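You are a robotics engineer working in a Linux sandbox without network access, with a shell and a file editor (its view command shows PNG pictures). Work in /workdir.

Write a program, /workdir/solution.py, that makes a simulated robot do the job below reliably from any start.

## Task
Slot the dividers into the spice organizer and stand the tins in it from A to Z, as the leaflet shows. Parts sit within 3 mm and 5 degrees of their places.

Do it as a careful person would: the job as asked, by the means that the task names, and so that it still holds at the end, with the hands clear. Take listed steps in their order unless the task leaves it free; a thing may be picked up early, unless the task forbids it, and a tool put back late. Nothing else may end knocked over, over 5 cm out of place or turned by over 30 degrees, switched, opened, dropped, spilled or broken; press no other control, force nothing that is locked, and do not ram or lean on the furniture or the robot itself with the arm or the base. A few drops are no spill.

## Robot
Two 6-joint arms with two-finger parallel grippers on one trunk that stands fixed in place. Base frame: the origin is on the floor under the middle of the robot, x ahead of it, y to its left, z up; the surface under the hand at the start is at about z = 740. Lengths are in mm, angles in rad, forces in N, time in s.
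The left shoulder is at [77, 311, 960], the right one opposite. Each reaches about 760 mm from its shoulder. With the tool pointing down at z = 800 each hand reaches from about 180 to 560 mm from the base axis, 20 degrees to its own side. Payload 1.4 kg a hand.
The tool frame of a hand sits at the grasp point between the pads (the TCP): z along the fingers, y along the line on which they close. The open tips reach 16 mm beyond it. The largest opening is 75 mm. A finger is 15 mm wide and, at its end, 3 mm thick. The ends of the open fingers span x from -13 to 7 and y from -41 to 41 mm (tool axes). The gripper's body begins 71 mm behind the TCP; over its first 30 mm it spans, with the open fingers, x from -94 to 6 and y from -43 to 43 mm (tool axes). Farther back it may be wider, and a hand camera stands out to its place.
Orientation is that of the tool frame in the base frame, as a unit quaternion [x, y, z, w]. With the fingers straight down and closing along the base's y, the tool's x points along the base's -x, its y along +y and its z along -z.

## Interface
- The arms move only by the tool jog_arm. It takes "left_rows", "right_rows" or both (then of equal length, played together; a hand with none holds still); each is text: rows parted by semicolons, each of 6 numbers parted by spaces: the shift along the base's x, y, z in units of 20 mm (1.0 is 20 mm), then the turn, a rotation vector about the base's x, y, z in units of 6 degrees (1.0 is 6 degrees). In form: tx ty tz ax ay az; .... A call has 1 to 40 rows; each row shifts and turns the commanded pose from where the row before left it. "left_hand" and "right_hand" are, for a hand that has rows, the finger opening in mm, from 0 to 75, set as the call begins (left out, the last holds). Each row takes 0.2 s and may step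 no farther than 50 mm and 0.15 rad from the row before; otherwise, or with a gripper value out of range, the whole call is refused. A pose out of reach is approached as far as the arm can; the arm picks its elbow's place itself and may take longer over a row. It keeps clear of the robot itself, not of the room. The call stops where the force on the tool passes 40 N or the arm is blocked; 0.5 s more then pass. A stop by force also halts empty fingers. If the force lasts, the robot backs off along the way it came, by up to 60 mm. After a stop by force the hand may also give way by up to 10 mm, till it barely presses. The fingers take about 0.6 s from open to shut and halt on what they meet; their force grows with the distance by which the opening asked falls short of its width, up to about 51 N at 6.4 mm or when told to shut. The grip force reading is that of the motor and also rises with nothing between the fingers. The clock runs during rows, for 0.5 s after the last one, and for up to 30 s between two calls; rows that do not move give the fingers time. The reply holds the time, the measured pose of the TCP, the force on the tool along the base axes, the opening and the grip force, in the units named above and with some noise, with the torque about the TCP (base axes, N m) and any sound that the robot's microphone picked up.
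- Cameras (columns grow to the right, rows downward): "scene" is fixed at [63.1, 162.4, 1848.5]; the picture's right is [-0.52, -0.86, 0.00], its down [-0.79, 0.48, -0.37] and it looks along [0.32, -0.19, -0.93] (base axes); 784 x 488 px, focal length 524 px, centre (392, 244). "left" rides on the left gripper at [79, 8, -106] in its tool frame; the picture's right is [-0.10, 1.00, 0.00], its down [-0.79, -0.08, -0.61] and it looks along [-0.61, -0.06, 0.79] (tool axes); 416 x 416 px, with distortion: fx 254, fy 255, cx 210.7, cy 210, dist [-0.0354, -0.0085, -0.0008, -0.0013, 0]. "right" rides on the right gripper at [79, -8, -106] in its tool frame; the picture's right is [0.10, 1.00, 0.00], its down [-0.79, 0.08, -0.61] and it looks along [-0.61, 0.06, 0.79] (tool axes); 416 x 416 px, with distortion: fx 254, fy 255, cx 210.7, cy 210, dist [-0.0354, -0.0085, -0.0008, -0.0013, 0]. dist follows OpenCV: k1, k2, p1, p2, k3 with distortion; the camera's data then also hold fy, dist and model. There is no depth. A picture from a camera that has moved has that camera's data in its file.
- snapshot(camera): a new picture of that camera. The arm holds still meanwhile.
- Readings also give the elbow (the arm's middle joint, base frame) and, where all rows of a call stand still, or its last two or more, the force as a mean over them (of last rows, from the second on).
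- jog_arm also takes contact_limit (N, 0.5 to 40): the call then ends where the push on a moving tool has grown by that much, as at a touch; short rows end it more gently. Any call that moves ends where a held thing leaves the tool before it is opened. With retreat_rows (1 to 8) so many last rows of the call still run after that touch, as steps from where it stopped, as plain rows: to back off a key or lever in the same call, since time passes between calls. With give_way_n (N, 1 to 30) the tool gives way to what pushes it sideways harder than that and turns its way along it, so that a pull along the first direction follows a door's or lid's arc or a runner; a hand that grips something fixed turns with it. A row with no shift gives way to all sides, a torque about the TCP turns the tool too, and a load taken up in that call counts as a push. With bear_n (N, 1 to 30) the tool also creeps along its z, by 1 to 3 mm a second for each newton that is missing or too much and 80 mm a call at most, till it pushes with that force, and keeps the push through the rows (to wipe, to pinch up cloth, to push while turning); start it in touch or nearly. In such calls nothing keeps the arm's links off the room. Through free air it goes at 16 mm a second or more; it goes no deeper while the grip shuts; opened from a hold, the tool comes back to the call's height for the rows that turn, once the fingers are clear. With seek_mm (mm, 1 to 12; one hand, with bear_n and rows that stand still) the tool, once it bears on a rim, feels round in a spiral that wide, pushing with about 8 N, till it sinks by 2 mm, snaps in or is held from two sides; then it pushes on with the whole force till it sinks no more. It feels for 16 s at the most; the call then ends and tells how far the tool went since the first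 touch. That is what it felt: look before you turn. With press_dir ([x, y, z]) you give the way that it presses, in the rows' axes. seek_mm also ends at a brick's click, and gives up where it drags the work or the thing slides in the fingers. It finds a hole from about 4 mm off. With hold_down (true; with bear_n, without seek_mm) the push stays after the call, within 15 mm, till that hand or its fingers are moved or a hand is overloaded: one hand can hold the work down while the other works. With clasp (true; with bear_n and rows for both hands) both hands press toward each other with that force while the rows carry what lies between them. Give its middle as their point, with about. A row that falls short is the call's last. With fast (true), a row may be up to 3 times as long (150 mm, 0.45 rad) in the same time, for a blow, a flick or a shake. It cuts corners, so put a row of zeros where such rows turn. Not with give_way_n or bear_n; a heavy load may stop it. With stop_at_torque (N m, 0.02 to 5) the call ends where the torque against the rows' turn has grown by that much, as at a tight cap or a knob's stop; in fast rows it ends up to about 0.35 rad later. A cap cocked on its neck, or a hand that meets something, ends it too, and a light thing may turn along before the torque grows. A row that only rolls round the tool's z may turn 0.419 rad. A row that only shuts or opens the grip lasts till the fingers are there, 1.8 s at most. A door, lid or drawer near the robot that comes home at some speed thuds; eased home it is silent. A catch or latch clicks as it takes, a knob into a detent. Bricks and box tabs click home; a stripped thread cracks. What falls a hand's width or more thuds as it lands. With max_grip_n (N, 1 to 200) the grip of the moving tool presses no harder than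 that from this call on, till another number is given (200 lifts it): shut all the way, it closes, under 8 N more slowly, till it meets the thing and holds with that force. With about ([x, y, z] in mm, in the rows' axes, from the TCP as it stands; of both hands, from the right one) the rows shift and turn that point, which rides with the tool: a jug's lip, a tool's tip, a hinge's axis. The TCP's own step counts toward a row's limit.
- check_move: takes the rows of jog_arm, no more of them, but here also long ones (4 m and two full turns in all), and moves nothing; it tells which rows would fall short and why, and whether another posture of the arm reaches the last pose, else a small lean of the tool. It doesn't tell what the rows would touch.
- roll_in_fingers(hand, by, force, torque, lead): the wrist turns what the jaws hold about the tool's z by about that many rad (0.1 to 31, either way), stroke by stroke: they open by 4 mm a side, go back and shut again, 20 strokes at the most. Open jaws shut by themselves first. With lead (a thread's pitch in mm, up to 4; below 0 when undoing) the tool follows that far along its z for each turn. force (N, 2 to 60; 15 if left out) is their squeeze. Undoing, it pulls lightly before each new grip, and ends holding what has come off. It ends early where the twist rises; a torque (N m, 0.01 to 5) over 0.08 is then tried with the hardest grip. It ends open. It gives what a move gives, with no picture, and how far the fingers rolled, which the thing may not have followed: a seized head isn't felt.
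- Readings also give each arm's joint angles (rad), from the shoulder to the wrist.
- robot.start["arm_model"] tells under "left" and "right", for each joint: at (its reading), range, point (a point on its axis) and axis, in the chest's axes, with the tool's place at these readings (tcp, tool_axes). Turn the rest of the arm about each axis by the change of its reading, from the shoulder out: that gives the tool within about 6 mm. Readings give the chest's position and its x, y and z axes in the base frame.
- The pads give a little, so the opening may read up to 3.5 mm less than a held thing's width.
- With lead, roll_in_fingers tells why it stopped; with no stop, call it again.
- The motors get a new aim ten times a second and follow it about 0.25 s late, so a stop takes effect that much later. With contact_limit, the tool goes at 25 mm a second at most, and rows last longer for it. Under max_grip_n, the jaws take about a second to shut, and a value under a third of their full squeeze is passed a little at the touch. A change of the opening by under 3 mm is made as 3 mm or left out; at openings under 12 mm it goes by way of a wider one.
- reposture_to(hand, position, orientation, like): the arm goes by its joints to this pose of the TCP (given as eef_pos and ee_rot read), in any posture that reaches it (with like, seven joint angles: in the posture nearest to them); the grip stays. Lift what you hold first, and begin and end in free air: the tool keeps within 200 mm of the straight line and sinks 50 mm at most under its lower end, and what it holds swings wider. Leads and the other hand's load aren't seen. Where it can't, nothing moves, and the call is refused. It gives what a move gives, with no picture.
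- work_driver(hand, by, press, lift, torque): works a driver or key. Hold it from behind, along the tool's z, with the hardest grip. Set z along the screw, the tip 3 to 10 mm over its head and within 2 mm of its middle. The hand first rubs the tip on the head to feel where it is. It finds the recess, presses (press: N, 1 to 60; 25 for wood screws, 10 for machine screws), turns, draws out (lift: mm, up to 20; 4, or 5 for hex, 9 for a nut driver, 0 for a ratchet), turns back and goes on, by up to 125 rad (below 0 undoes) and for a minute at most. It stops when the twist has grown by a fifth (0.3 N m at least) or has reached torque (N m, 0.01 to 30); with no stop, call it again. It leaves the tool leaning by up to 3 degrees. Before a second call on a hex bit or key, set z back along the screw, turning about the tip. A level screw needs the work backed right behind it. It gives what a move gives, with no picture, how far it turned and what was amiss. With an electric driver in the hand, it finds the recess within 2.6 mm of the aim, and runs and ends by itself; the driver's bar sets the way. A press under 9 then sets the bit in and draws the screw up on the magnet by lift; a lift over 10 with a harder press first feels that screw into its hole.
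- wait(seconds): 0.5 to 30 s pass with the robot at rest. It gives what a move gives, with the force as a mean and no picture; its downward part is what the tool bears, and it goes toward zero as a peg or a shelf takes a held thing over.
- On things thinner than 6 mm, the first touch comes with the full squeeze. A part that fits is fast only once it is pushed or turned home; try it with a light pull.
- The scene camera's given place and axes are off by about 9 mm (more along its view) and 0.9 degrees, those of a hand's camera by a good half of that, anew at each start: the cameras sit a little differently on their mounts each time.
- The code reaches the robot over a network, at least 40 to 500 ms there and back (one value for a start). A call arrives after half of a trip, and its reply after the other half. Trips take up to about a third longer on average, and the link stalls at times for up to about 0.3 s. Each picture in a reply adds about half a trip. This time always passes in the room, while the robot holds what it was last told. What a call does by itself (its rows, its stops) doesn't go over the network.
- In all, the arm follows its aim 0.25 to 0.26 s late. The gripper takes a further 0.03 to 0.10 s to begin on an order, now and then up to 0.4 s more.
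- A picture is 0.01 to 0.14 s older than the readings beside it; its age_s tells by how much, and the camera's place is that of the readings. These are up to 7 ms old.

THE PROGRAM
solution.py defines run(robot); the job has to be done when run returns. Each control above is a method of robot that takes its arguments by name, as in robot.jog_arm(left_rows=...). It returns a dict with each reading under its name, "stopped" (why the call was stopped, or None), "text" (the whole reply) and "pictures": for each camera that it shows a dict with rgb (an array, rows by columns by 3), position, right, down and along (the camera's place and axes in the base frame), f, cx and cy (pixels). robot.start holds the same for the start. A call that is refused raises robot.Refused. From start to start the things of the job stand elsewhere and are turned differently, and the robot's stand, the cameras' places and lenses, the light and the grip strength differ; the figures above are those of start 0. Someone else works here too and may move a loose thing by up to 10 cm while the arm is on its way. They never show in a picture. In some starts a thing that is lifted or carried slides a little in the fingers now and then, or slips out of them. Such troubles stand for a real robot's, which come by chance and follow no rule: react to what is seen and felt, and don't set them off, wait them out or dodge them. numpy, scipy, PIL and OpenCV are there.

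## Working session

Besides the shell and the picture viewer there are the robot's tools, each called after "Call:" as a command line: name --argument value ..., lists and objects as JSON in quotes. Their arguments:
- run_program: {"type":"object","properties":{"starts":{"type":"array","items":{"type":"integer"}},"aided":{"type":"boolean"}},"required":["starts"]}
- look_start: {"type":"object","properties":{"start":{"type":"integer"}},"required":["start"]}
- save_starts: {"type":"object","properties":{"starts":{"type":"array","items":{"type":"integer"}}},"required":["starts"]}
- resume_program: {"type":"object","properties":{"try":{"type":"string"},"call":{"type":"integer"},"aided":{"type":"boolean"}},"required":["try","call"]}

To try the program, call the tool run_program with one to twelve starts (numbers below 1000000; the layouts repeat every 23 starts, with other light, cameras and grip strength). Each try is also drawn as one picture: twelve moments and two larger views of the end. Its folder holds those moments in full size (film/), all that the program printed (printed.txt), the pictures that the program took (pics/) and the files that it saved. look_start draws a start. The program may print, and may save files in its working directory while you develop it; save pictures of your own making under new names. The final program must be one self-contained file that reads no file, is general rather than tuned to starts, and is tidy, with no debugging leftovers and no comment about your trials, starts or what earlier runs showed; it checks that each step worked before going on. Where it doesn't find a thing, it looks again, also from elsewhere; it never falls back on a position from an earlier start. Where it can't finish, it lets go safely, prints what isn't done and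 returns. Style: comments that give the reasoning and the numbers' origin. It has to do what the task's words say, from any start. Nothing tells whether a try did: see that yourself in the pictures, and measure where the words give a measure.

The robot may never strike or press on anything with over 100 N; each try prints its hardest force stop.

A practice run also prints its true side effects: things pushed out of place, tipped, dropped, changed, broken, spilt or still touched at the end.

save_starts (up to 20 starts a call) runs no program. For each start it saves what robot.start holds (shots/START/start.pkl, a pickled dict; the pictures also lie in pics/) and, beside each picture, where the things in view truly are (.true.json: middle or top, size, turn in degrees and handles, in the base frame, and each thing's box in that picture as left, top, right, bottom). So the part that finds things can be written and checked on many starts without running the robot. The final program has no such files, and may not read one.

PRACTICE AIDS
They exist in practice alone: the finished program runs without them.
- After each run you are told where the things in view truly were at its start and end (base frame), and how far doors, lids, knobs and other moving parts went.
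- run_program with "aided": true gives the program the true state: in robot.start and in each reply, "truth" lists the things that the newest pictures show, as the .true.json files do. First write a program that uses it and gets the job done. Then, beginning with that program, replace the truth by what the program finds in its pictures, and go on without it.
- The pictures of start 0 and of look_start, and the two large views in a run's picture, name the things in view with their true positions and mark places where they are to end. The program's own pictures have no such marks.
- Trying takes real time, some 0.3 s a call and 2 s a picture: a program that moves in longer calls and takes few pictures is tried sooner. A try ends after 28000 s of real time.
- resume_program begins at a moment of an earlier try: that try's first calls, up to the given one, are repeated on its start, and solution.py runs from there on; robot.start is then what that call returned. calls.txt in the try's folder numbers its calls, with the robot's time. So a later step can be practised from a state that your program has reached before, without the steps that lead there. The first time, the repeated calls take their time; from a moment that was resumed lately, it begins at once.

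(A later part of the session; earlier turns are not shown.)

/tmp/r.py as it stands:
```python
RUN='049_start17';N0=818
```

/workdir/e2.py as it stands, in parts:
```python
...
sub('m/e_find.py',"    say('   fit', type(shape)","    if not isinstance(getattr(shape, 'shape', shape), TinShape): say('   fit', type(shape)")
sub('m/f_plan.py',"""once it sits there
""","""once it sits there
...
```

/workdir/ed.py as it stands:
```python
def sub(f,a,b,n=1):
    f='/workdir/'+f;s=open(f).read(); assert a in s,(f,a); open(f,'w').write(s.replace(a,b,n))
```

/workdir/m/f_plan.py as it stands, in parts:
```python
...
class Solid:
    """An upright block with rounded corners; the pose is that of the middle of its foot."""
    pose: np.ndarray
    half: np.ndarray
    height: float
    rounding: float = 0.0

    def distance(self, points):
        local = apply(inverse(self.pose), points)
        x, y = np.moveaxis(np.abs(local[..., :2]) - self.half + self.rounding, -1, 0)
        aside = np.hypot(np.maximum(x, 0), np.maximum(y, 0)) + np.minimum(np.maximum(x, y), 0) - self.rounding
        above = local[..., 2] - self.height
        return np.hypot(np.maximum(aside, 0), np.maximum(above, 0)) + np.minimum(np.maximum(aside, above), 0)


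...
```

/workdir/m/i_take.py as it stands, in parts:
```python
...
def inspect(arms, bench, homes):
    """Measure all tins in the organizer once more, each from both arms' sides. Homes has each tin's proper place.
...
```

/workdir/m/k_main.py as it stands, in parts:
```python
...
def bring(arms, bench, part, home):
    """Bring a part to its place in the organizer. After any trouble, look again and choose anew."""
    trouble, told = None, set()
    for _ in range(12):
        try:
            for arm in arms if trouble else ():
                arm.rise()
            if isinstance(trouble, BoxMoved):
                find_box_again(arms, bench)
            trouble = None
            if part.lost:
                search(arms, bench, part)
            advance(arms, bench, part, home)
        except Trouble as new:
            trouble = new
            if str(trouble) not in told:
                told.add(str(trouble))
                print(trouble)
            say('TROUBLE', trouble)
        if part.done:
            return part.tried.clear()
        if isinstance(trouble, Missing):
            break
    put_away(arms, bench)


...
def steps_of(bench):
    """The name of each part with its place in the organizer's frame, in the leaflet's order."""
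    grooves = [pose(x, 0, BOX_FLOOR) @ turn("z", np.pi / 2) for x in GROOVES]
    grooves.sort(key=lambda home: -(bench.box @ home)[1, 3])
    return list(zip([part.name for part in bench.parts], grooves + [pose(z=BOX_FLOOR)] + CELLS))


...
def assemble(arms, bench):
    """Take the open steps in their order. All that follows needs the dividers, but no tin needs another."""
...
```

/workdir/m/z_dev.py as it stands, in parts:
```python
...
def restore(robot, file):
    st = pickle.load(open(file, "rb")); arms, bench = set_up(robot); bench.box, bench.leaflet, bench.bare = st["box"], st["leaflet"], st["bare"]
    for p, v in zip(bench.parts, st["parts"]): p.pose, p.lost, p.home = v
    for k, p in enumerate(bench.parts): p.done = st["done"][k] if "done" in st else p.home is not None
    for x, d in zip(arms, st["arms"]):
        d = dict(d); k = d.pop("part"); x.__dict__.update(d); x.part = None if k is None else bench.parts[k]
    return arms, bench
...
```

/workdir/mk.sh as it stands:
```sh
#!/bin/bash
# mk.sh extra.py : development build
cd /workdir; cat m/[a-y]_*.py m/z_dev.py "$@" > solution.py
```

View /workdir/runs/050_start17/film.png

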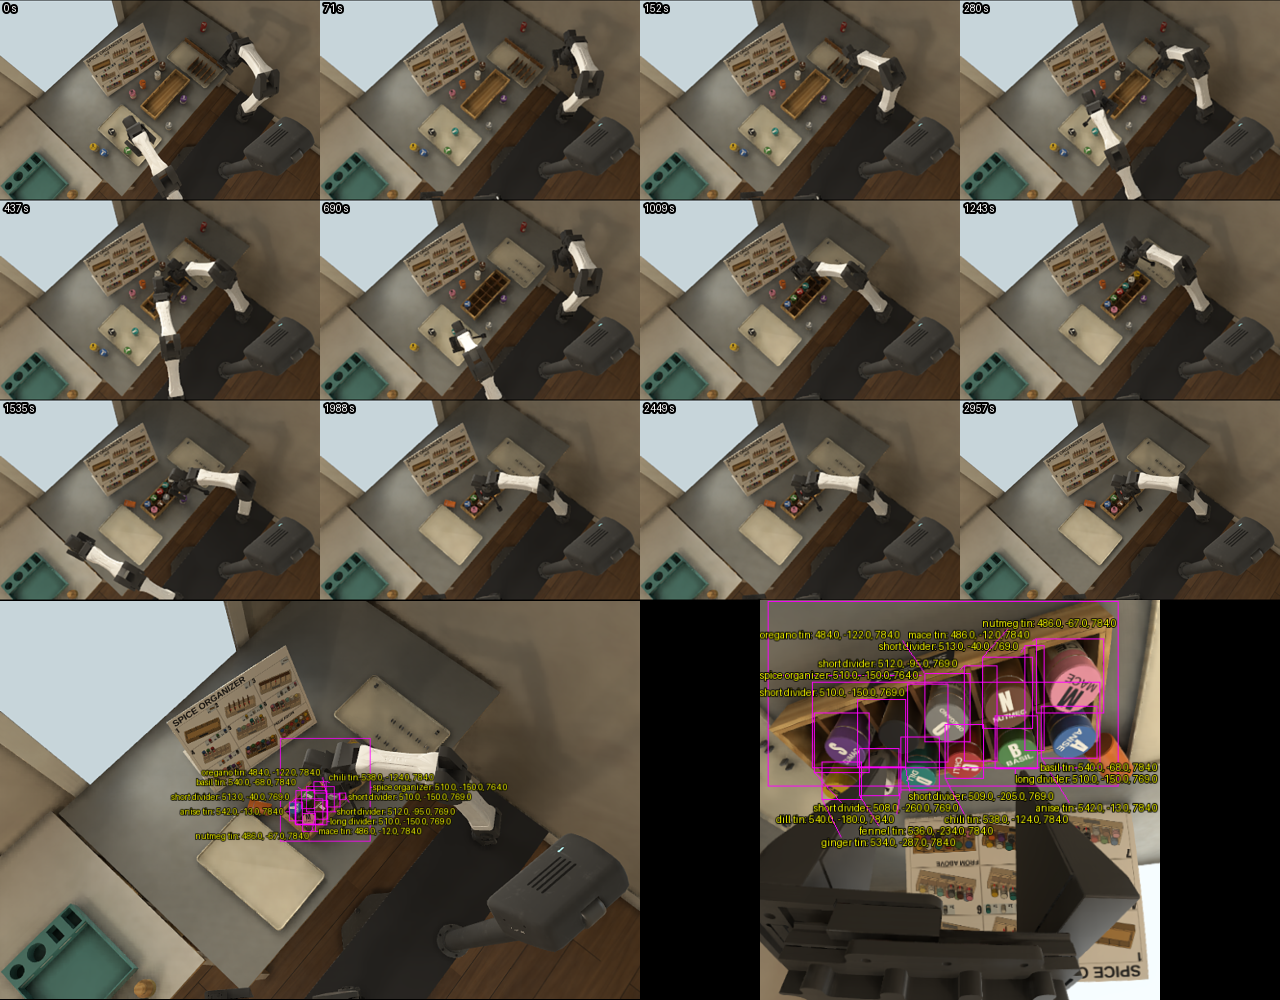

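```bash
cd /workdir; python3 - <<'E'
from ed import sub
sub('m/f_plan.py','above = local[..., 2] - self.height','above = np.maximum(local[..., 2] - self.height, -local[..., 2])')
sub('m/f_plan.py','"""An upright block with rounded corners;','"""A block with rounded corners;')
E
cat > x20.py <<'E'
import glob
def main(robot):
    robot.n=N0
    arms,bench=restore(robot,glob.glob(f'/workdir/runs/{RUN}*/cp{N0}.pkl')[0])
    assemble(arms,bench)
    inspect(arms, bench, dict(steps_of(bench)))
E
sed -i 's/for _ in range(12):/for _ in range(TRIES):/' m/k_main.py; echo "TRIES=7" >> /tmp/r.py; ./mk.sh /tmp/r.py x20.py; sed -i 's/for _ in range(TRIES):/for _ in range(12):/' m/k_main.py
```

```text
(no output)
```

Call:
resume_program --try "049_start17" --call 818 --aided true

```text
start 17: the program ran to its end; ended at 2240 s after 143 calls; force stops 0; side effects: none; picture: runs/051_start17/film.png
truly, at the start (base frame, mm): spice organizer middle [512.0, -150.0, 764.0], turned -90.0 degrees; short divider middle [371.0, -435.0, 764.0], turned -92.0 degrees; short divider middle [407.0, -436.0, 764.0], turned -92.0 degrees; short divider middle [443.0, -437.0, 764.0], turned -92.0 degrees; short divider middle [479.0, -438.0, 764.0], turned -92.0 degrees; short divider middle [515.0, -439.0, 764.0], turned -92.0 degrees; long divider middle [510.0, -546.0, 764.0], turned -2.0 degrees; anise tin middle [542.0, 370.0, 775.0], turned 6.0 degrees; basil tin middle [443.0, 272.0, 779.0], turned 147.0 degrees; chili tin middle [636.0, -707.0, 775.0], turned -76.0 degrees; dill tin middle [486.0, 160.0, 779.0], turned -21.0 degrees; fennel tin middle [633.0, -212.0, 775.0], turned -82.0 degrees; ginger tin middle [608.0, 386.0, 775.0], turned -133.0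 degrees; mace tin middle [666.0, -8.0, 775.0], turned -115.0 degrees; nutmeg tin middle [652.0, -281.0, 775.0], turned -151.0 degrees; oregano tin middle [358.0, 0.0, 775.0], turned -157.0 degrees
truly, at the end (base frame, mm): spice organizer middle [510.0, -150.0, 764.0], turned -91.0 degrees; short divider middle [513.0, -40.0, 769.0], turned -1.0 degrees; short divider middle [512.0, -95.0, 769.0], turned -2.0 degrees; short divider middle [510.0, -149.0, 769.0], turned -1.0 degrees; short divider middle [509.0, -205.0, 769.0], turned -1.0 degrees; short divider middle [508.0, -260.0, 769.0], turned -2.0 degrees; long divider middle [510.0, -150.0, 769.0], turned 89.0 degrees; anise tin middle [542.0, -13.0, 784.0], turned -48.0 degrees; basil tin middle [540.0, -68.0, 784.0], turned 100.0 degrees; chili tin middle [538.0, -124.0, 784.0], turned -28.0 degrees; dill tin middle [540.0, -180.0, 784.0], turned -51.0 degrees; fennel tin middle [536.0, -234.0, 784.0], turned -46.0 degrees; ginger tin middle [534.0, -287.0, 784.0], turned 107.0 degrees; mace tin middle [486.0, -12.0, 784.0], turned -128.0 degrees; nutmeg tin middle [486.0, -67.0, 784.0], turned 91.0 degrees; oregano tin middle [484.0, -122.0, 784.0], turned -158.0 degrees
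the turmeric tin is not where it was
```

```bash
cd /workdir; grep -vE 'fit |inbox' runs/051_start17/log.txt | cut -c1-130 | uniq | head -70
```

```text
CHECKPOINT 818 pepper tin pic 0 t 1857
  UPENDED [ 27.5 -27.5] [0.   0.33 0.79]
  UPENDED [137.5 -27.5] [0.]
PLAN pepper tin left lean -135 x 0.0 roll 0 cost 22.4 (array([387.5 , 109.69]), np.True_) [ 485.57 -169.7 ]
   sight 3 0.6 30 [ 0.85  2.23 -0.29  0.59 -0.35 -0.09]
   sight 4 0.47 13 [-4.3  -0.78  0.22 -0.06  0.18  0.  ]
  at grasp [-4.43  0.35  4.03  0.04 -0.19  0.61]
  held 5 0.59 54 [ 5.17  0.57  0.88 -0.28 -3.76 -0.  ]
  down 5 [1.24 0.96 4.1 ] [ 1.06 -0.49  1.54  0.4  -0.89  0.28]
PLAN pepper tin left lean 65 x 0.0 roll 0 cost 6.6 True [389.04 110.88]
   sight 6 0.49 49 [-3.77  2.41  0.86 -0.41 -0.55 -0.01]
   sight 7 0.48 47 [-0.81  0.3  -2.59  0.08  0.7  -0.  ]
  at grasp [-2.43  0.68 -1.31  0.12  0.95  0.45]
  held 8 0.51 41 [ 0.53  0.39  0.8   0.45  0.83 -0.  ]
  entry [ 0.21 -0.84 -0.13]
  entry [ 0.43 -0.02 -0.53]
  down [-0.25  0.62 -1.57]
PLAN pepper tin right lean 20 x 0.0 roll 0 cost 3.8 True [ 481.52 -175.51]
RESULT pepper tin 0 [ 1.45 -3.22]
  shift -1.1 [-0.1   0.12  0.1 ]
RESULT pepper tin 1 [ 0.28 -0.35]
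CHECKPOINT 875 turmeric tin pic 12 t 2014
PLAN turmeric tin right lean 65 x 0.0 roll 0 cost 7.6 True [ 661.88 -104.03]
TROUBLE the turmeric tin is not where it was
  FALLEN [643.2   49.53 758.62] 0.39 [643.2   48.57 757.28] 0.61 tilt 88 16
  signs [0.65 0.01]
CROSSWISE left (3, 125, -38) 1.0 [612.6   31.62 756.2 ]
   sight 19 0.55 65 [ 1.44  0.14 -0.5  -0.76 -1.83 -0.  ]
   sight 20 0.53 58 [-0.29 -2.81 -0.   -0.5  -0.36  0.  ]
  at grasp [-2.83 -2.76  0.65 -0.07 -0.59 -0.58]
PLAN turmeric tin left lean 125 x 3.0 roll 0 cost 16.5 (array([422.5 , 170.31]), np.True_) [610.8   33.82]
  held 21 0.55 46 [-0.81  0.61 -6.91  0.37 -4.57 -0.  ]
  down 7 [ 0.04 -0.86  3.67] [-3.63 -0.24  0.84  0.37  0.51 -0.06]
PLAN turmeric tin right lean -45 x -2.0 roll 0 cost 6.2 True [422.04 170.11]
   sight 22 0.39 46 [-2.55  6.53 -0.68 -1.77 -1.4   0.  ]
   sight 23 0.47 46 [ 2.96  0.81 -2.2   1.   -1.02 -0.03]
  at grasp [ 1.51 -0.17 -3.39 -0.86 -1.2  -1.01]
  held 24 0.45 26 [ 2.16 -0.09 -2.61  0.05 -3.71 -0.  ]
  entry [ 0.28  0.34 -0.08]
  entry [0.41 1.27 0.79]
  down [-0.19  0.35 -1.47]
PLAN turmeric tin right lean 20 x 0.0 roll 0 cost 3.9 True [ 480.83 -286.3 ]
RESULT turmeric tin 0 [ 5.61 -3.58]
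  shift -0.2 [-0.01 -0.14 -0.72]
RESULT turmeric tin 1 [ 1.71 -0.28]
  shift -0.2 [ 0.42  0.02 -1.02]
RESULT turmeric tin 2 [-0.34 -0.13]
INSPECT anise tin [-0.24 -0.22] was [ 0.68 -0.41] 3 [[-0.3, 0.4], [0.9, -1.1], [1.9, -1.1]]
INSPECT basil tin [-0.22 -0.32] was [ 0.44 -0.42] 3 [[-0.3, 0.7], [0.6, -1.2], [1.5, -1.2]]
INSPECT chili tin [ 1.43 -0.12] was [ 1.16 -0.41] 3 [[-0.1, -0.0], [-0.2, 0.1], [0.3, -0.4]]
INSPECT dill tin [1.64 2.32] was [-0.25 -0.76] 4 [[0.0, 0.6], [0.0, 0.1], [-0.2, -0.4], [0.6, -0.8]]
INSPECT fennel tin [ 0.85 -0.47] was [0.92 0.23] 2 [[-0.8, -0.2], [0.3, -0.6]]
INSPECT ginger tin [-1.48 -1.57] was [-0.5  -1.12] 2 [[-0.1, 0.2], [0.0, -0.3]]
INSPECT mace tin [0.54 0.12] was [ 0.95 -0.02] 2 [[-0.0, 0.0], [0.1, -0.1]]
INSPECT nutmeg tin [0.35 0.83] was [0.15 0.06] 3 [[-0.5, 0.5], [0.4, -0.7], [1.8, -0.9]]
INSPECT oregano tin [0.25 0.07] was [0.61 0.17] 4 [[-1.1, -0.2], [0.3, 0.3], [0.1, 0.0], [0.3, -0.6]]
INSPECT pepper tin [-0.36  0.28] was [ 0.28 -0.35] 2 [[0.2, 0.8], [0.6, -0.9]]
INSPECT sumac tin [1.62 0.86] was [0.72 0.29] 3 [[-2.0, -0.5], [0.2, 0.3], [0.2, -0.2]]
INSPECT turmeric tin [-0.79 -0.22] was [-0.34 -0.13] 3 [[-1.3, 0.1], [-0.0, -0.0], [0.0, -0.2]]
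```

```bash
cd /workdir; cp -r m m_old3; cat m/c_vision.py
```

```text
# ---------------------------------------------------------------- pictures and edge fitting

def nominal_mount(hand):
    """The camera's pose in the tool frame, as the task gives it."""
    s = SIDE[hand]
    axes = [[-0.0971 * s, -0.787, -0.6092], [0.9953, -0.077 * s, -0.0592 * s], [0, -0.6121, 0.7908]]
    return frame(Rotation.from_matrix(axes).as_matrix(), [79.4, 7.75 * s, -106.3])


# Corners of a finger in the tool frame, y counted outward from its pad, measured in the hand's own
# pictures: the pad's tip, the outer edge that faces the camera, and the pad's far edge.
FINGER_TIP = np.array([[3.7, 0.2, 16.1], [-6.2, 0.0, 15.4]])
FINGER_OUTER = np.array([[5.5, 2.2, 16.0], [5.1, 7.5, -11.2], [5.7, 22.9, -49.4], [12.0, 18.8, -59.9]])
FINGER_INNER = np.array([[-6.2, 0.0, 15.4], [-21.9, 0.1, -3.0], [-40.4, 1.5, -23.1], [-55.5, 2.5, -40.2]])
FINGER_ROOT = np.array([[6.0, 0.0, -71.0], [6.0, 24.0, -71.0], [-80.0, 0.0, -71.0], [-70.0, 24.0, -71.0]])
FINGER_CORNERS = np.vstack([FINGER_TIP, FINGER_OUTER, FINGER_INNER, FINGER_ROOT])


def on_finger(points, opening, side):
    return (points + [0, opening / 2, 0]) * [1, side, 1]


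def corners_of(low, high):
    return np.array(list(product(*zip(low, high))), float)


class Picture:
    """A picture of a hand's camera, with the joint readings and the opening it was taken at."""

    def __init__(self, arm, data, opening):
        self.arm, self.opening = arm, opening
        self.raw = cv2.GaussianBlur(np.asarray(data["rgb"], np.float32), (0, 0), 0.5)
        self.focal = np.array([data["f"], data.get("fy", data["f"])])
        self.centre = np.array([data["cx"], data["cy"]]) - 0.3      # fits best with pixels counted from 0
        self.lens = data.get("dist", [0.0] * 5)
        axes = Rotation.from_matrix(np.transpose([data["right"], data["down"], data["along"]])).as_matrix()
        self.joints = joints_for(arm.hand, frame(axes, data["position"]) @ inverse(nominal_mount(arm.hand)))
        self.develop()

    def develop(self):
        """Work out all that depends on the arm's calibration."""
        self.rgb = self.raw * self.arm.white.astype(np.float32)
        self.tool = self.arm.tool_at(self.joints)
        self.camera = self.tool @ self.arm.mount
        self.covered = np.zeros(self.raw.shape[:2], np.uint8)
        self.cover_hand(self.tool, self.opening)
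        return self

    def cover_part(self, shape, place):
        self.cover(place, corners_of((*-shape.half, 0), (*shape.half, shape.height)))

    def cover_hand(self, tool, opening, sides=(1, -1)):
        for side in sides:
            self.cover(tool, on_finger(FINGER_CORNERS, opening, side))
        self.cover(tool, corners_of((-94, -47, -90), (9, 47, -63)))

    def cover(self, place, corners):
        """Leave out the pixels behind a convex solid with these corners in its own frame."""
        pixels = self.project(apply(inverse(self.camera) @ place, corners))
        hull = cv2.convexHull(np.round(pixels).astype(np.int32))
        cv2.fillConvexPoly(self.covered, hull, 1)
        cv2.polylines(self.covered, [hull], True, 1, 6)

    def project(self, points):
        """Pixels of points in the camera's frame."""
        depth = np.maximum(points[..., 2], 1.0)
        x, y = points[..., 0] / depth, points[..., 1] / depth
        k1, k2, p1, p2, k3 = self.lens
        r = np.minimum(x * x + y * y, 2.0)       # beyond the picture's corner the polynomial folds back
        gain = 1 + r * (k1 + r * (k2 + r * k3))
        bent = np.stack([x * gain + 2 * p1 * x * y + p2 * (r + 2 * x * x),
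                         y * gain + p1 * (r + 2 * y * y) + 2 * p2 * x * y], -1)
        return bent * self.focal + self.centre

    def pixels_of(self, points):
        """Pixels of points in the world; those behind the camera land far outside."""
        local = apply(inverse(self.camera), points)
        return np.where(local[..., 2:] > 20, self.project(local), -1000.0)

    def rays(self, pixels):
        """The directions in the world in which these pixels look."""
        rays = np.concatenate([(pixels - self.centre) / self.focal, np.ones_like(pixels[..., :1])], -1)
        for _ in range(3):
            rays[..., :2] += (pixels - self.project(100 * rays)) / self.focal
        return rays @ self.camera[:3, :3].T

    def on_level(self, pixels, z):
        """The points at this height that the pixels show; very far ones for pixels that look past that level."""
        rays = self.rays(pixels)
        return self.camera[:3, 3] + rays * (z - self.camera[2, 3]) / np.minimum(rays[..., 2:], -0.01)

    def sample(self, pixels, image=None, outside=None):
        """Interpolated values at an array of pixels with two leading axes."""
        border = cv2.BORDER_REPLICATE if outside is None else cv2.BORDER_CONSTANT
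        return cv2.remap(self.rgb if image is None else image, pixels.astype(np.float32), None, cv2.INTER_LINEAR,
                         borderMode=border, borderValue=outside or 0)

    def shows(self, pixels, border=3):
        """Which pixels lie in the picture and beside the gripper."""
        height, width = self.covered.shape
        column, row = np.moveaxis(np.clip(pixels, -1, width + height).astype(int), -1, 0)
        inside = (column >= border) & (row >= border) & (column < width - border) & (row < height - border)
        return inside & (self.covered[row * inside, column * inside] == 0)


def hidden_by(blocks, eye, points):
    """Which points lie behind one of the axis-aligned blocks, each given as (low corner, high corner)."""
    if len(blocks) == 0:
        return np.zeros(len(points), bool)
    blocks, sight = np.asarray(blocks, float), (eye - points + 1e-9)[:, None]
    low = (blocks[:, 0] + 0.05 - points[:, None]) / sight
    high = (blocks[:, 1] - 0.05 - points[:, None]) / sight
    enter, leave = np.minimum(low, high).max(2), np.maximum(low, high).min(2)
    return ((leave > np.maximum(enter, 0)) & (enter < 1)).any(1)


def along_lines(lines, step, margin=1.2):
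    """Edge samples (point, direction, way to the thing's own side) on lines (start, end, that way)."""
    samples = []
    for start, end, inward in lines:
        span = np.subtract(end, start, dtype=float)
        length = np.linalg.norm(span)
        for at in np.linspace(margin, length - margin, max(2, int((length - 2 * margin) / step) + 1)):
            samples.append([start + span * at / length, span / length, inward])
    return np.array(samples, float)


def steps_in(profiles):
    """The change over two pixels, along profiles that are sampled every half pixel."""
    return profiles[:, 4:] - profiles[:, :-4]


def brightness_of(profiles):
    return profiles.mean((1, 2))[:, None] + 15


@dataclass
class Fit:
    pose: np.ndarray             # of the thing, in the camera's frame
    information: np.ndarray      # of a twist in the thing's frame, for edge errors of one pixel
    support: float               # how many edge samples were found where the pose has them
    share: float                 # the same as a share of those that should be seen


def scan_edges(picture, where, shape, reach):
    """For the shape's visible edges: the edge strength across each, and how a twist moves each in the picture."""
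    edges = shape.edges(inverse(where)[:3, 3])
    points = apply(where, edges[:, 0])
    pixels = picture.project(points)
    along, inward = (picture.project(apply(where, edges[:, 0] + 0.5 * edges[:, k])) - pixels for k in (1, 2))
    length = np.linalg.norm(along, axis=1)
    keep = picture.shows(pixels) & (points[:, 2] > 20) & (length > 0.08)
    offsets = np.arange(-reach - 1, reach + 1.01, 0.5)
    if not keep.any():
        return offsets[2:-2], np.zeros((0, len(offsets) - 4)), np.zeros((0, 6))
    points, pixels, along = points[keep], pixels[keep], along[keep] / length[keep, None]
    normals = along[:, ::-1] * [-1, 1]
    normals *= np.sign((inward[keep] * normals).sum(1))[:, None]
    lines = pixels[:, None] + offsets[:, None] * normals[:, None]
    profiles = sum(picture.sample(lines + k * along[:, None]) for k in (-1, 0, 1)) / 3
    strength = shape.strength(profiles) * picture.shows(lines[:, 2:-2], border=1)
    slope = normals * picture.focal / points[:, 2:]
    slope = np.c_[slope, -(slope * points[:, :2]).sum(1) / points[:, 2]] @ where[:3, :3]
    return offsets[2:-2], strength, np.c_[slope, np.cross(edges[keep, 0], slope)]


def search_edges(picture, where, shape, spread, reach=26, tries=1200):
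    """The random twist from the spread that lays the shape best on edges, by narrowing draws."""
    offsets, strength, motion = scan_edges(picture, where, shape, reach)
    random = np.random.default_rng(0)
    draws = random.normal(size=(tries, spread.shape[1]))
    for blur in (4, 3, 2, 1.5, 1):
        smooth = gaussian_filter1d(np.minimum(strength, 1.5), 2 * blur, axis=1, mode="constant") * blur
        at = np.clip(np.rint(2 * (draws @ (motion @ spread).T + reach)).astype(int), 0, len(offsets) - 1)
        score = smooth[np.arange(len(smooth)), at].sum(1) - 0.3 * (draws ** 2).sum(1)
        best = draws[np.argsort(-score)[:40]]
        scatter = random.normal(size=(tries, 40)) @ (best - best.mean(0)) / np.sqrt(80)
        draws = np.vstack([best, best[random.integers(0, 40, tries)] + scatter])
    return best[0]


def fit_edges(picture, guess, shape, spread, search=False, reaches=(6, 4, 3, 2, 2)):
    """Lay a shape on the picture's edges. The columns of spread are the twists of one standard deviation."""
    state = search_edges(picture, guess, shape, spread) if search else np.zeros(spread.shape[1])
    for reach in reaches:
        offsets, strength, motion = scan_edges(picture, guess @ from_twist(spread @ state), shape, reach)
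        before, middle, after = strength[:, :-2], strength[:, 1:-1], strength[:, 2:]
        peaks = middle * ((middle > before) & (middle >= after))
        pick = np.arange(len(peaks)), (peaks * np.exp(-(offsets[1:-1] / reach) ** 2)).argmax(1)
        curve = np.minimum(before[pick] - 2 * middle[pick] + after[pick], -1e-6)
        found = offsets[1:-1][pick[1]] + np.clip(0.25 * (before[pick] - after[pick]) / curve, -0.5, 0.5)
        trust, slopes, step = np.minimum(peaks[pick], 1) ** 2, motion @ spread, np.zeros_like(state)
        for k in range(8):
            weights = trust / (1 + ((found - slopes @ step) / max(0.5 * reach * 0.75 ** k, 0.6)) ** 2) ** 2
            step = np.linalg.solve(slopes.T @ (slopes * weights[:, None]) + np.eye(len(state)),
                                   slopes.T @ (weights * found) - state)
        state = state + step
    return Fit(guess @ from_twist(spread @ state), motion.T @ (motion * weights[:, None]), weights.sum(),
               weights.sum() / max(len(weights), 1))


def spread_of(shift, turn_degrees):
    return np.diag(np.r_[np.broadcast_to(shift, 3), np.broadcast_to(turn_degrees, 3) * DEG])


def colour_ratios(rgb):
    """log(red / green) and log(green / blue): they tell a colour whatever its shading."""
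    logs = np.log(np.asarray(rgb, np.float32) + 6)
    return logs[..., :2] - logs[..., 1:]


# ---------------------------------------------------------------- the shapes that are fitted

class FingerShape:
    """The outline of both fingers in the tool frame."""

    def __init__(self, opening):
        lines = []
        for side in (1, -1):
            for outline, inward in ((FINGER_OUTER[:3], (0, -side, 0)), (FINGER_INNER, (0, side, 0)),
                                    (FINGER_TIP, (0, 0, -1))):
                corners = on_finger(outline, opening, side)
                lines += [(a, b, inward) for a, b in zip(corners, corners[1:])]
        self.samples = along_lines(lines, 2.8)

    def edges(self, eye):
        return self.samples

    @staticmethod
    def strength(profiles):
        return np.maximum(-steps_in(profiles.mean(2)), 0) / brightness_of(profiles) / 0.2


class BoxShape:
    """The organizer's rim, grooves and foot; contents are blocks that may hide them."""

    def __init__(self, contents=()):
        self.blocks, lines = [((*-BOX_HALF, BOX_FEET), (*BOX_HALF, BOX_FLOOR)), *contents], []
        for (low, high), axis in product(contents, (0, 1)):
            if high[axis] - low[axis] < 3 * DIVIDER_HALF:        # a divider: its upper edges count too
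                inward = np.eye(3)[axis]
                start, across = np.r_[low[:2], high[2]], inward * (high - low)
                lines += [(start, high - across, inward), (start + across, high, -inward)]
        for axis, side in product((0, 1), (1, -1)):
            def at(along, out, z):
                return np.array([along, side * out, z] if axis else [side * out, along, z])

            def block(a, b):
                return np.minimum(a, b), np.maximum(a, b)

            outer, end = BOX_HALF[axis], BOX_HALF[1 - axis]
            back, inner = outer - BOX_WALL, outer - BOX_WALL - GROOVE_DEPTH
            self.blocks.append(block(at(-end, back, BOX_FEET), at(end, outer, BOX_RIM)))
            lines += [(at(-end, outer, BOX_RIM), at(end, outer, BOX_RIM), at(0, -1, 0)),
                      (at(-end, outer, BOX_FEET), at(end, outer, BOX_FEET), (0, 0, 1))]
            grooves = GROOVES if axis else np.zeros(1)
            corner = end - BOX_WALL - GROOVE_DEPTH
            for a, b in zip([-corner, *grooves + GROOVE_HALF], [*grooves - GROOVE_HALF, corner]):
                self.blocks.append(block(at(a, inner, BOX_FEET), at(b, back + 1, BOX_RIM)))
                lines.append((at(a, inner, BOX_RIM), at(b, inner, BOX_RIM), at(0, 1, 0)))
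            for groove, way in product(grooves, (1, -1)):
                lip = at(groove + way * GROOVE_HALF, inner, BOX_RIM)
                lines += [(lip, lip + at(0, GROOVE_DEPTH, 0), at(way, 0, 0)), (lip, lip - [0, 0, 36], at(way, 0, 0))]
        for x, y in product((1, -1), (1, -1)):
            lines.append(((*BOX_HALF * [x, y], BOX_FEET), (*BOX_HALF * [x, y], BOX_RIM), (-x, -y, 0)))
        self.samples = along_lines(lines, 4.0)

    def edges(self, eye):
        return self.samples[~hidden_by(self.blocks, eye, self.samples[:, 0])]

    @staticmethod
    def strength(profiles):
        """Wood is redder than what lies around it, and its lit faces more so than its shaded ones."""
        return np.maximum(steps_in(profiles[..., 0] - 0.75 * profiles[..., 2]), 0) / brightness_of(profiles) / 0.2


class DividerShape:
    """A divider's upper face and its outline: short ones are notched from above, the long one from below."""
    height, rounding = DIVIDER_HEIGHT, 0.0

    def __init__(self, long):
        half = LONG_HALF if long else SHORT_HALF
        self.half = np.array([half, DIVIDER_HALF])
        notches = GROOVES if long else np.zeros(1)
        pieces = list(zip([-half, *notches + NOTCH_HALF], [*notches - NOTCH_HALF, half]))
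        middle, top, t = DIVIDER_HEIGHT / 2, DIVIDER_HEIGHT, DIVIDER_HALF
        self.notches, self.notch_heights = notches, np.array([5, 9, 13]) + (0 if long else 22)
        spans = [(a, b, 0, middle) if long else (a, b, middle, top) for a, b in pieces]
        spans.append((-half, half, middle, top) if long else (-half, half, 0, middle))
        self.blocks = [((a, -t, low), (b, t, high)) for a, b, low, high in spans]
        self.core = np.array([(x, 0, z) for a, b in pieces for x in np.arange(a + 5, b - 4, 5) for z in (15, 25, 35)])
        upper, upper_ends, outline = [], [], []
        for (a, b), s in product([(-half, half)] if long else pieces, (1, -1)):
            upper += [((a, s * t, top), (b, s * t, top), (0, -s, 0))]
            upper_ends += [((b if s > 0 else a, -t, top), (b if s > 0 else a, t, top), (-s, 0, 0))]
        for (a, b), s in product(pieces if long else [(-half, half)], (1, -1)):
            outline += [((a, s * t, 0), (b, s * t, 0), (0, -s, 1))]
        for e, s in product((1, -1), (1, -1)):
            outline += [((e * half, s * t, 0), (e * half, s * t, top), (-e, -s, 0))]
            outline += [((x + e * NOTCH_HALF, s * t, 0 if long else middle),
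                         (x + e * NOTCH_HALF, s * t, middle if long else top), (e, -s, 0)) for x in notches]
        lower_ends = [((e * half, -t, 0), (e * half, t, 0), (-e, 0, 1)) for e in (1, -1)]
        # Seen end on, only the short edges tell the place along its length, so they are sampled closely.
        self.upper = np.vstack([along_lines(upper, 3.0), along_lines(upper_ends, 0.4)])
        self.outline = np.vstack([along_lines(outline, 3.0), along_lines(lower_ends, 0.4)])

    def edges(self, eye):
        # An edge is part of the outline where just one of its two faces is turned to the eye.
        facing = ((eye - self.outline[:, 0]) * self.outline[:, 2] < 0).sum(1)
        samples = np.vstack([self.upper, self.outline[facing == 1]])
        return samples[~hidden_by(self.blocks, eye, samples[:, 0])]

    @staticmethod
    def strength(profiles):
        """The dividers' wood has more red for its green than the tray, the fingers or the organizer.
        Between its own faces, and before other dividers, only the brightness changes."""
        redder = np.maximum(steps_in(profiles[..., 0] - 1.3 * profiles[..., 1]), 0) / 0.12
        return (redder + np.abs(steps_in(profiles.mean(2))) / 0.4) / brightness_of(profiles)

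    @staticmethod
    def likeness(rgb):
        """Red wood: the first colour ratio is 0.36 and the second 0.43; the organizer has 0.24 and 0.44 or more."""
        first, second = np.moveaxis(colour_ratios(rgb), -1, 0)
        return np.clip((first - 0.4 * second - 0.08) / 0.06, 0, 1) * np.clip((second - 0.6 * first) / 0.08, 0, 1)


def ring(radius, z, angles):
    return np.stack(np.broadcast_arrays(radius * np.cos(angles), radius * np.sin(angles), z), -1)


class TinShape:
    """A tin's outline, and the rim of the end that faces the eye. Both rims are bevelled."""
    half, height, rounding = np.full(2, TIN_RADIUS), TIN_HEIGHT, TIN_RADIUS
    RADIUS, BEVEL = TIN_RADIUS - 0.35, 1.7       # as the edges appear in close pictures
    ROUND = np.arange(0, 360, 10) * DEG

    def edges(self, eye):
        toward, grazing = np.arctan2(eye[1], eye[0]), np.arccos(min(1, self.RADIUS / np.hypot(*eye[:2])))
        samples, near = [], np.abs(wrapped(self.ROUND - toward)) < grazing
        for z, up in ((TIN_HEIGHT, 1), (0.0, -1)):
            angles = self.ROUND if (eye[2] - z) * up > 0 else self.ROUND[near]
            outward, along = ring(1, 0, angles), ring(1, 0, angles + np.pi / 2)
            core = ring(self.RADIUS - self.BEVEL, z - up * self.BEVEL, angles)
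            # On the outline the bevel is seen edge-on; elsewhere its middle makes the edge.
            slant, normals = (outward + [0, 0, up]) / np.sqrt(2), np.cross(along, eye - core)
            normals /= np.linalg.norm(normals, axis=1, keepdims=True)
            fit = (normals * slant).sum(1, keepdims=True)
            normals = np.where(np.abs(fit) > np.sqrt(0.5), normals * np.sign(fit), slant)
            samples.append(np.stack([core + self.BEVEL * normals, along, -outward], 1))
        for angle in (toward - grazing, toward + grazing) if grazing else ():
            samples.append([[ring(self.RADIUS, z, angle), (0, 0, 1), ring(-1, 0, angle)] for z in np.arange(4, 68, 4.0)])
        return np.vstack(samples)

    @staticmethod
    def strength(profiles):
        """Tins come in all colours, so any change counts."""
        return np.linalg.norm(steps_in(profiles), axis=2) / brightness_of(profiles) / 0.25


class NearTinShape(TinShape):
    """From near by the seam under the lid and the label's edges show too, and would otherwise be taken for rims."""
    RINGS = ((52.7, 17), (41.7, 9), (15.6, 9))       # the height and the number of samples of each

    def edges(self, eye):
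        samples = [super().edges(eye)]
        for z, count in self.RINGS:
            angles = np.arctan2(eye[1], eye[0]) + np.linspace(-60, 60, count) * DEG
            samples.append(np.stack([ring(TIN_RADIUS, z, angles), ring(1, 0, angles + np.pi / 2), ring(0, 1, angles)], 1))
        return np.vstack(samples)

    @staticmethod
    def strength(profiles):
        """Highest on a step, and on the middle of a thin line."""
        lines = np.linalg.norm(2 * profiles[:, 2:-2] - profiles[:, 4:] - profiles[:, :-4], axis=2)
        return np.hypot(TinShape.strength(profiles), 1.3 * lines / brightness_of(profiles) / 0.25)


class LeafletShape:
    """An A3 sheet that leans back on a stand. Its frame lies at the middle of its lower edge, x into the stand."""
    HALF, HEIGHT, LEAN = 210.0, 297.0, turn("y", 30 * DEG)
    strength = staticmethod(TinShape.strength)

    def edges(self, eye):
        left, up = np.array([0, self.HALF, 0]), self.HEIGHT * self.LEAN[:3, 2]
        return along_lines([(-left, left, up), (left, left + up, -left), (-left, up - left, left)], 8.0)


@dataclass
class Partly:
    """What is left to see of a shape behind blocks. The pose is that of the shape in the blocks' frame."""
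    shape: object
    blocks: list
    pose: np.ndarray

    def edges(self, eye):
        samples = self.shape.edges(eye)
        return samples[~hidden_by(self.blocks, apply(self.pose, eye), apply(self.pose, samples[:, 0]))]

    def strength(self, profiles):
        return self.shape.strength(profiles)
```

```bash
cd /workdir; cat m/d_calib.py; sed -n '1,31p;60,200p' m/e_find.py
```

```text
# ---------------------------------------------------------------- calibration of an arm

class Calibration:
    """Where the tool and its camera truly are for given joint readings.

    The unknowns: an offset of each joint, the sag of four joints under load, the camera's seat on
    its mount, the arm's height over the table, and the organizer's place (x, y, heading).
    """
    OFFSETS, SAG, SEAT, HEIGHT, BOX = slice(0, 6), slice(6, 10), slice(10, 16), 16, slice(17, 20)
    PRIOR = np.r_[np.array([1, 1, 1, 3, 3, 3]) * DEG, np.array([0.15, 0.15, 0.6, 0.6]) * DEG,
                  3, 3, 6, np.full(3, 0.5 * DEG), 5, 40, 40, 8 * DEG]
    JOINT_PLAY = 0.08 * DEG      # what the model leaves unexplained from one pose to the next

    def __init__(self, hand):
        self.hand = hand
        self.forget()

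    def forget(self):
        self.values, self.covariance = np.zeros(len(self.PRIOR)), np.diag(self.PRIOR ** 2)
        self.base = np.eye(4)            # lines this arm's world up with the other arm's
        self.white = np.ones(3)
        self.finger_fit, self.box_guess, self.box_fits = None, np.eye(4), {}

    @property
    def mount(self):
        return nominal_mount(self.hand) @ from_twist(self.values[self.SEAT])

    @property
    def root(self):
        return self.base @ pose(z=self.values[self.HEIGHT])

    @property
    def box(self):
        x, y, heading = self.values[self.BOX]
        return self.base @ self.box_guess @ pose(x, y) @ turn("z", heading)

    def joint_errors(self, joints):
        torques = gravity_torques(joint_frames(self.hand, joints))
        return self.values[self.OFFSETS] + np.r_[0, self.values[self.SAG], 0] * torques

    def tool_at(self, joints):
        return self.root @ forward(self.hand, joints + self.joint_errors(joints))

    def joints_for(self, tool):
        """The joint readings at which the tool truly has this pose (or stack of poses)."""
        true = joints_for(self.hand, inverse(self.root) @ tool)
        if true.ndim > 1:        # near enough for a check of reach
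            return true - self.values[self.OFFSETS]
        return true - self.joint_errors(true - self.joint_errors(true))

    def sensitivity(self, joints, thing):
        """How the unknowns, and single joints, shift the camera against a thing, as twists in the thing's frame."""
        frames = joint_frames(self.hand, joints + self.joint_errors(joints))
        seen = inverse(thing) @ self.root
        by_joint = np.transpose([adjoint(seen @ at)[:, 3 + "xyz".index(axis)] for at, axis in zip(frames, JOINT_AXES)])
        by_seat = adjoint(seen @ frames[-1] @ WRIST_TO_TOOL @ self.mount)
        by_box = -np.eye(6)[:, [0, 1, 5]]
        return np.c_[by_joint, (by_joint * gravity_torques(frames))[:, 1:5], by_seat, np.eye(6)[:, 2], by_box], by_joint

    def box_spread(self, joints):
        """How far the organizer may appear from where it is expected, in the form that fit_edges takes."""
        slopes, _ = self.sensitivity(joints, self.box)
        return np.linalg.cholesky(slopes @ self.covariance @ slopes.T + spread_of(1.5, 0.4) ** 2)

    def solve(self):
        """Robust least squares over the fit of the fingers and all fits of the organizer."""
        for _ in range(6):
            terms = []
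            if self.finger_fit is not None:
                slopes = np.zeros((6, len(self.values)))
                slopes[:, self.SEAT] = adjoint(self.mount)
                terms.append((to_twist(self.mount @ self.finger_fit.pose), slopes, self.finger_fit,
                              spread_of(0.3, 0.2) ** 2))
            for picture, fit in self.box_fits.items():
                slopes, by_joint = self.sensitivity(picture.joints, self.box)
                error = to_twist(inverse(self.box) @ self.tool_at(picture.joints) @ self.mount @ fit.pose)
                terms.append((error, slopes, fit, by_joint @ by_joint.T * self.JOINT_PLAY ** 2))
            normal, pull = np.diag(self.PRIOR ** -2.0), -self.values / self.PRIOR ** 2
            for error, slopes, fit, floor in terms:
                noise = np.linalg.inv(fit.information + np.linalg.inv(spread_of(50, 20) ** 2)) + floor
                doubt = error @ np.linalg.solve(noise + slopes @ self.covariance @ slopes.T, error)
                weight = np.linalg.inv(noise) / max(1, doubt / 25)
                normal += slopes.T @ weight @ slopes
                pull -= slopes.T @ weight @ error
            self.covariance = np.linalg.inv(normal)
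            self.values = self.values + self.covariance @ pull

    def learn_white(self, pictures):
        """The table is grey and fills most of the work area, so its median colour gives the cast."""
        x, y = np.meshgrid(np.arange(250, 800, 10), np.arange(-650, 450, 10))
        colours = []
        for picture in pictures:
            pixels = picture.pixels_of(np.stack([x, y, np.full(x.shape, TABLE_Z)], -1))
            colours.append(picture.sample(pixels, picture.raw)[picture.shows(pixels)])
        ratios = colour_ratios(np.vstack(colours))
        cast = np.median(ratios, 0)
        for width in (0.2, 0.12, 0.08):
            cast = np.median(ratios[np.linalg.norm(ratios - cast, axis=1) < width], 0)
        self.white = np.exp([-cast[0], 0, cast[1]])

    def learn_fingers(self, pictures):
        """In the mean of several pictures only the fingers stay sharp; they show the camera's seat."""
        mean = copy(pictures[0])
        mean.rgb, mean.covered = np.mean([p.develop().rgb for p in pictures], 0), np.zeros_like(mean.covered)
        guess = inverse(nominal_mount(self.hand))
        spread = adjoint(inverse(guess)) @ np.diag(self.PRIOR[self.SEAT])
        fit = fit_edges(mean, guess, FingerShape(mean.opening), spread, search=True)
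        if fit.share > 0.4:
            self.finger_fit = fit
            self.solve()

    def fit_box(self, picture, search):
        spread = self.box_spread(picture.joints) if search else spread_of(0.4, 0.1)
        return fit_edges(picture, inverse(picture.develop().camera) @ self.box, EMPTY_BOX, spread, search,
                         reaches=(10, 6, 4, 3, 2, 2) if search else (3, 2))

    def learn_box(self, close, distant):
        """Learn from pictures of the empty organizer. Returns the share of its edges that each close one confirms.

        A single picture may fit a wrong pose well and mislead the others. So each close one gets its turn
        to come first, and each picture is fitted once more against what the others say.
        """
        prior, outcomes = (self.values, self.covariance), []
        for first in range(len(close)):
            (self.values, self.covariance), self.box_fits = prior, {}
            for picture in 2 * (close[first:] + close[:first] + distant):
                if self.box_fits.pop(picture, None):
                    self.solve()
                fit = self.fit_box(picture, search=True)
                if fit.support > 90 and fit.share > 0.33:
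                    self.box_fits[picture] = fit
                    self.solve()
            outcomes.append(([self.fit_box(picture, search=False).share for picture in close], self.values, self.covariance))
            say('  cal', first, np.round(outcomes[-1][0], 2), len(self.box_fits), self.values[:6] / DEG)
            if min(outcomes[-1][0]) > 0.42:
                break
        shares, self.values, self.covariance = max(outcomes, key=lambda outcome: sum(outcome[0]))
        return np.array(shares)


# ---------------------------------------------------------------- finding things

EMPTY_BOX, TIN_SHAPE, DISTANT_TIN, LEAFLET_SHAPE = BoxShape(), NearTinShape(), TinShape(), LeafletShape()
SHORT_SHAPE, LONG_SHAPE = DividerShape(long=False), DividerShape(long=True)
MAP_X, MAP_Y = (165.0, 900.0), (-850.0, 560.0)      # the part of the table that is searched


def on_table(points):
    x, y = points[..., 0], points[..., 1]
    return (x > MAP_X[0]) & (x < MAP_X[1]) & (y > MAP_Y[0]) & (y < MAP_Y[1])


def table_grid(step, z):
    x, y = np.meshgrid(np.arange(*MAP_X, step), np.arange(*MAP_Y, step), indexing="ij")
    return np.stack([x, y, np.full(x.shape, z)], -1)


def locate(picture, guess, shape, spread, search=True):
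    """The pose near the guess at which the shape lies on the picture's edges, and the fit."""
    fit = fit_edges(picture, inverse(picture.camera) @ guess, shape, spread, search)
    if not isinstance(getattr(shape, 'shape', shape), TinShape): say('   fit', type(shape).__name__, getattr(picture, 'index', ''), round(fit.share, 2), round(fit.support), tw(inverse(guess) @ picture.camera @ fit.pose))
    return picture.camera @ fit.pose, fit


def best_of(picture, guesses, shape, spread):
    """The same from several guesses."""
    return max((locate(picture, guess, shape, spread) for guess in guesses), key=lambda outcome: outcome[1].support)


def colours_at(picture, points):
    pixels = picture.pixels_of(np.reshape(points, (1, -1, 3)))
    return picture.sample(pixels)[picture.shows(pixels)]


def likeness(rgb, ratios, widths):
    """1 for the colour with these ratios, falling to 0 for others."""
    return np.exp(-0.5 * (((colour_ratios(rgb) - ratios) / widths) ** 2).sum(-1))


BOX_WOOD = (0.24, 0.62)      # its colour ratios


def guess_box(picture):
    """The place where the organizer's outline best fits yellow wood in this picture, and its score."""
    step = 6.0
    grid = table_grid(step, TABLE_Z + 0.7 * BOX_RIM)
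    pixels = picture.pixels_of(grid)
    wood = np.minimum(2 * likeness(picture.sample(pixels), BOX_WOOD, (0.11, 0.2)), 1)
    votes = ((wood - 0.4) * picture.shows(pixels)).astype(np.float32)
    around = np.stack(np.meshgrid(*[np.arange(-40, 41) * step] * 2, indexing="ij"), -1)
    best = (0.0, None)
    for heading in np.arange(0, 180, 4) * DEG:
        outside = (np.abs(around @ turn("z", heading)[:2, :2]) - BOX_HALF).max(-1)
        outline = (outside < 4) - 0.7 * ((outside > 10) & (outside < 34))
        score = cv2.filter2D(votes, -1, outline.astype(np.float32), borderType=cv2.BORDER_CONSTANT)
        at = np.unravel_index(score.argmax(), score.shape)
        if score[at] > best[0]:
            best = (score[at], pose(*grid[at][:2], TABLE_Z) @ turn("z", heading))
    return best


def carved(pictures, maps, grid):
    """High where the maps of all pictures that show a point of the grid are high there."""
    total, count = np.zeros(grid.shape[:2], np.float32), np.zeros(grid.shape[:2], np.float32)
    for picture, image in zip(pictures, maps):
        pixels = picture.pixels_of(grid)
        weight = picture.shows(pixels) * (300 / np.linalg.norm(grid - picture.camera[:3, 3], axis=-1)) ** 4
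        total += weight * np.log(picture.sample(pixels, image) + 0.1)
        count += weight
    return (np.exp(total / (count + 1e-6)) - 0.1).clip(0) * (count > 0.05)


BAR_STEP = 2.5


def bar_scores(image, half_length, half_width, flank):
    """For each point of a map the best match with a bar that has empty flanks, and that bar's heading."""
    step = BAR_STEP
    size = int((half_length + 2 * flank) / step) + 1
    around = np.stack(np.meshgrid(*[np.arange(-size, size + 1) * step] * 2, indexing="ij"), -1)
    best, headings = np.zeros(image.shape, np.float32), np.zeros(image.shape)
    for heading in np.arange(0, np.pi, min(5 / half_length, 0.06)):
        along, across = np.moveaxis(np.abs(around @ turn("z", heading)[:2, :2]), -1, 0)
        core = np.clip(half_width + step / 2 - across, 0, step) * (along < half_length)
        ends = (across < half_width + step / 2) & (along > half_length + 2) & (along < half_length + 2 * flank)
        sides = (np.abs(across - half_width - flank) < flank / 2) & (along < half_length)
        left = around @ turn("z", heading)[:2, 1] > 0
        bars = [core / core.sum() - 2 * sides * half / sides.sum() - 0.3 * ends / ends.sum() for half in (left, ~left)]
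        score = np.minimum(*[cv2.filter2D(image, -1, np.float32(bar), borderType=cv2.BORDER_CONSTANT) for bar in bars])
        headings[score > best] = heading
        best = np.maximum(best, score)
    return best, headings


def red_wood_map(pictures):
    """A grid on the table, and a map of it that is high only where there is red wood at every height of a divider."""
    maps = [DividerShape.likeness(picture.rgb).astype(np.float32) for picture in pictures]
    layers = [carved(pictures, maps, table_grid(BAR_STEP, TABLE_Z + TRAY_FLOOR + z)) for z in (14, 26, 38)]
    return table_grid(BAR_STEP, TABLE_Z + TRAY_FLOOR), np.sqrt(np.prod(layers, 0))


def find_dividers(pictures, grid, wood, shape, most):
    """Poses of standing dividers of this shape, each with a vote from 0 to 1."""
    score, headings = bar_scores(wood, shape.half[0], DIVIDER_HALF, 10.0)
    found = []
    for _ in range(most + 6):
        at = np.unravel_index(score.argmax(), score.shape)
        if len(found) == most or score[at] < 0.15:
            break
        guess = pose(*grid[at]) @ turn("z", headings[at])
        place, share = refined(pictures, guess, shape, spread_of((4, 2, 1), (0.1, 0.1, 1.5)))
        # A short one may be a piece of the long one, unless both its ends are in view with no wood beyond them.
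        ends = [place @ pose(side * (shape.half[0] + 20), 0, DIVIDER_HEIGHT) for side in (1, -1)]
        shown = all(any(picture.shows(picture.pixels_of(end[:3, 3])) for picture in pictures) for end in ends)
        beyond = max(wood[within(end, (10, 3), grid)].mean() if on_table(end[:3, 3]) else 0 for end in ends)
        whole = shown and beyond < 0.5 * score[at]
        say('  bar', round(score[at], 2), round(share, 2), whole, round(beyond, 2), place[:3, 3], round(heading_of(place) / DEG))
        if whole and share > 0.3 and score[at] * share > 0.12:
            found.append((place, score[at]))
        score[within(guess, shape.half + [15, 14], grid)] = 0
    return found
```

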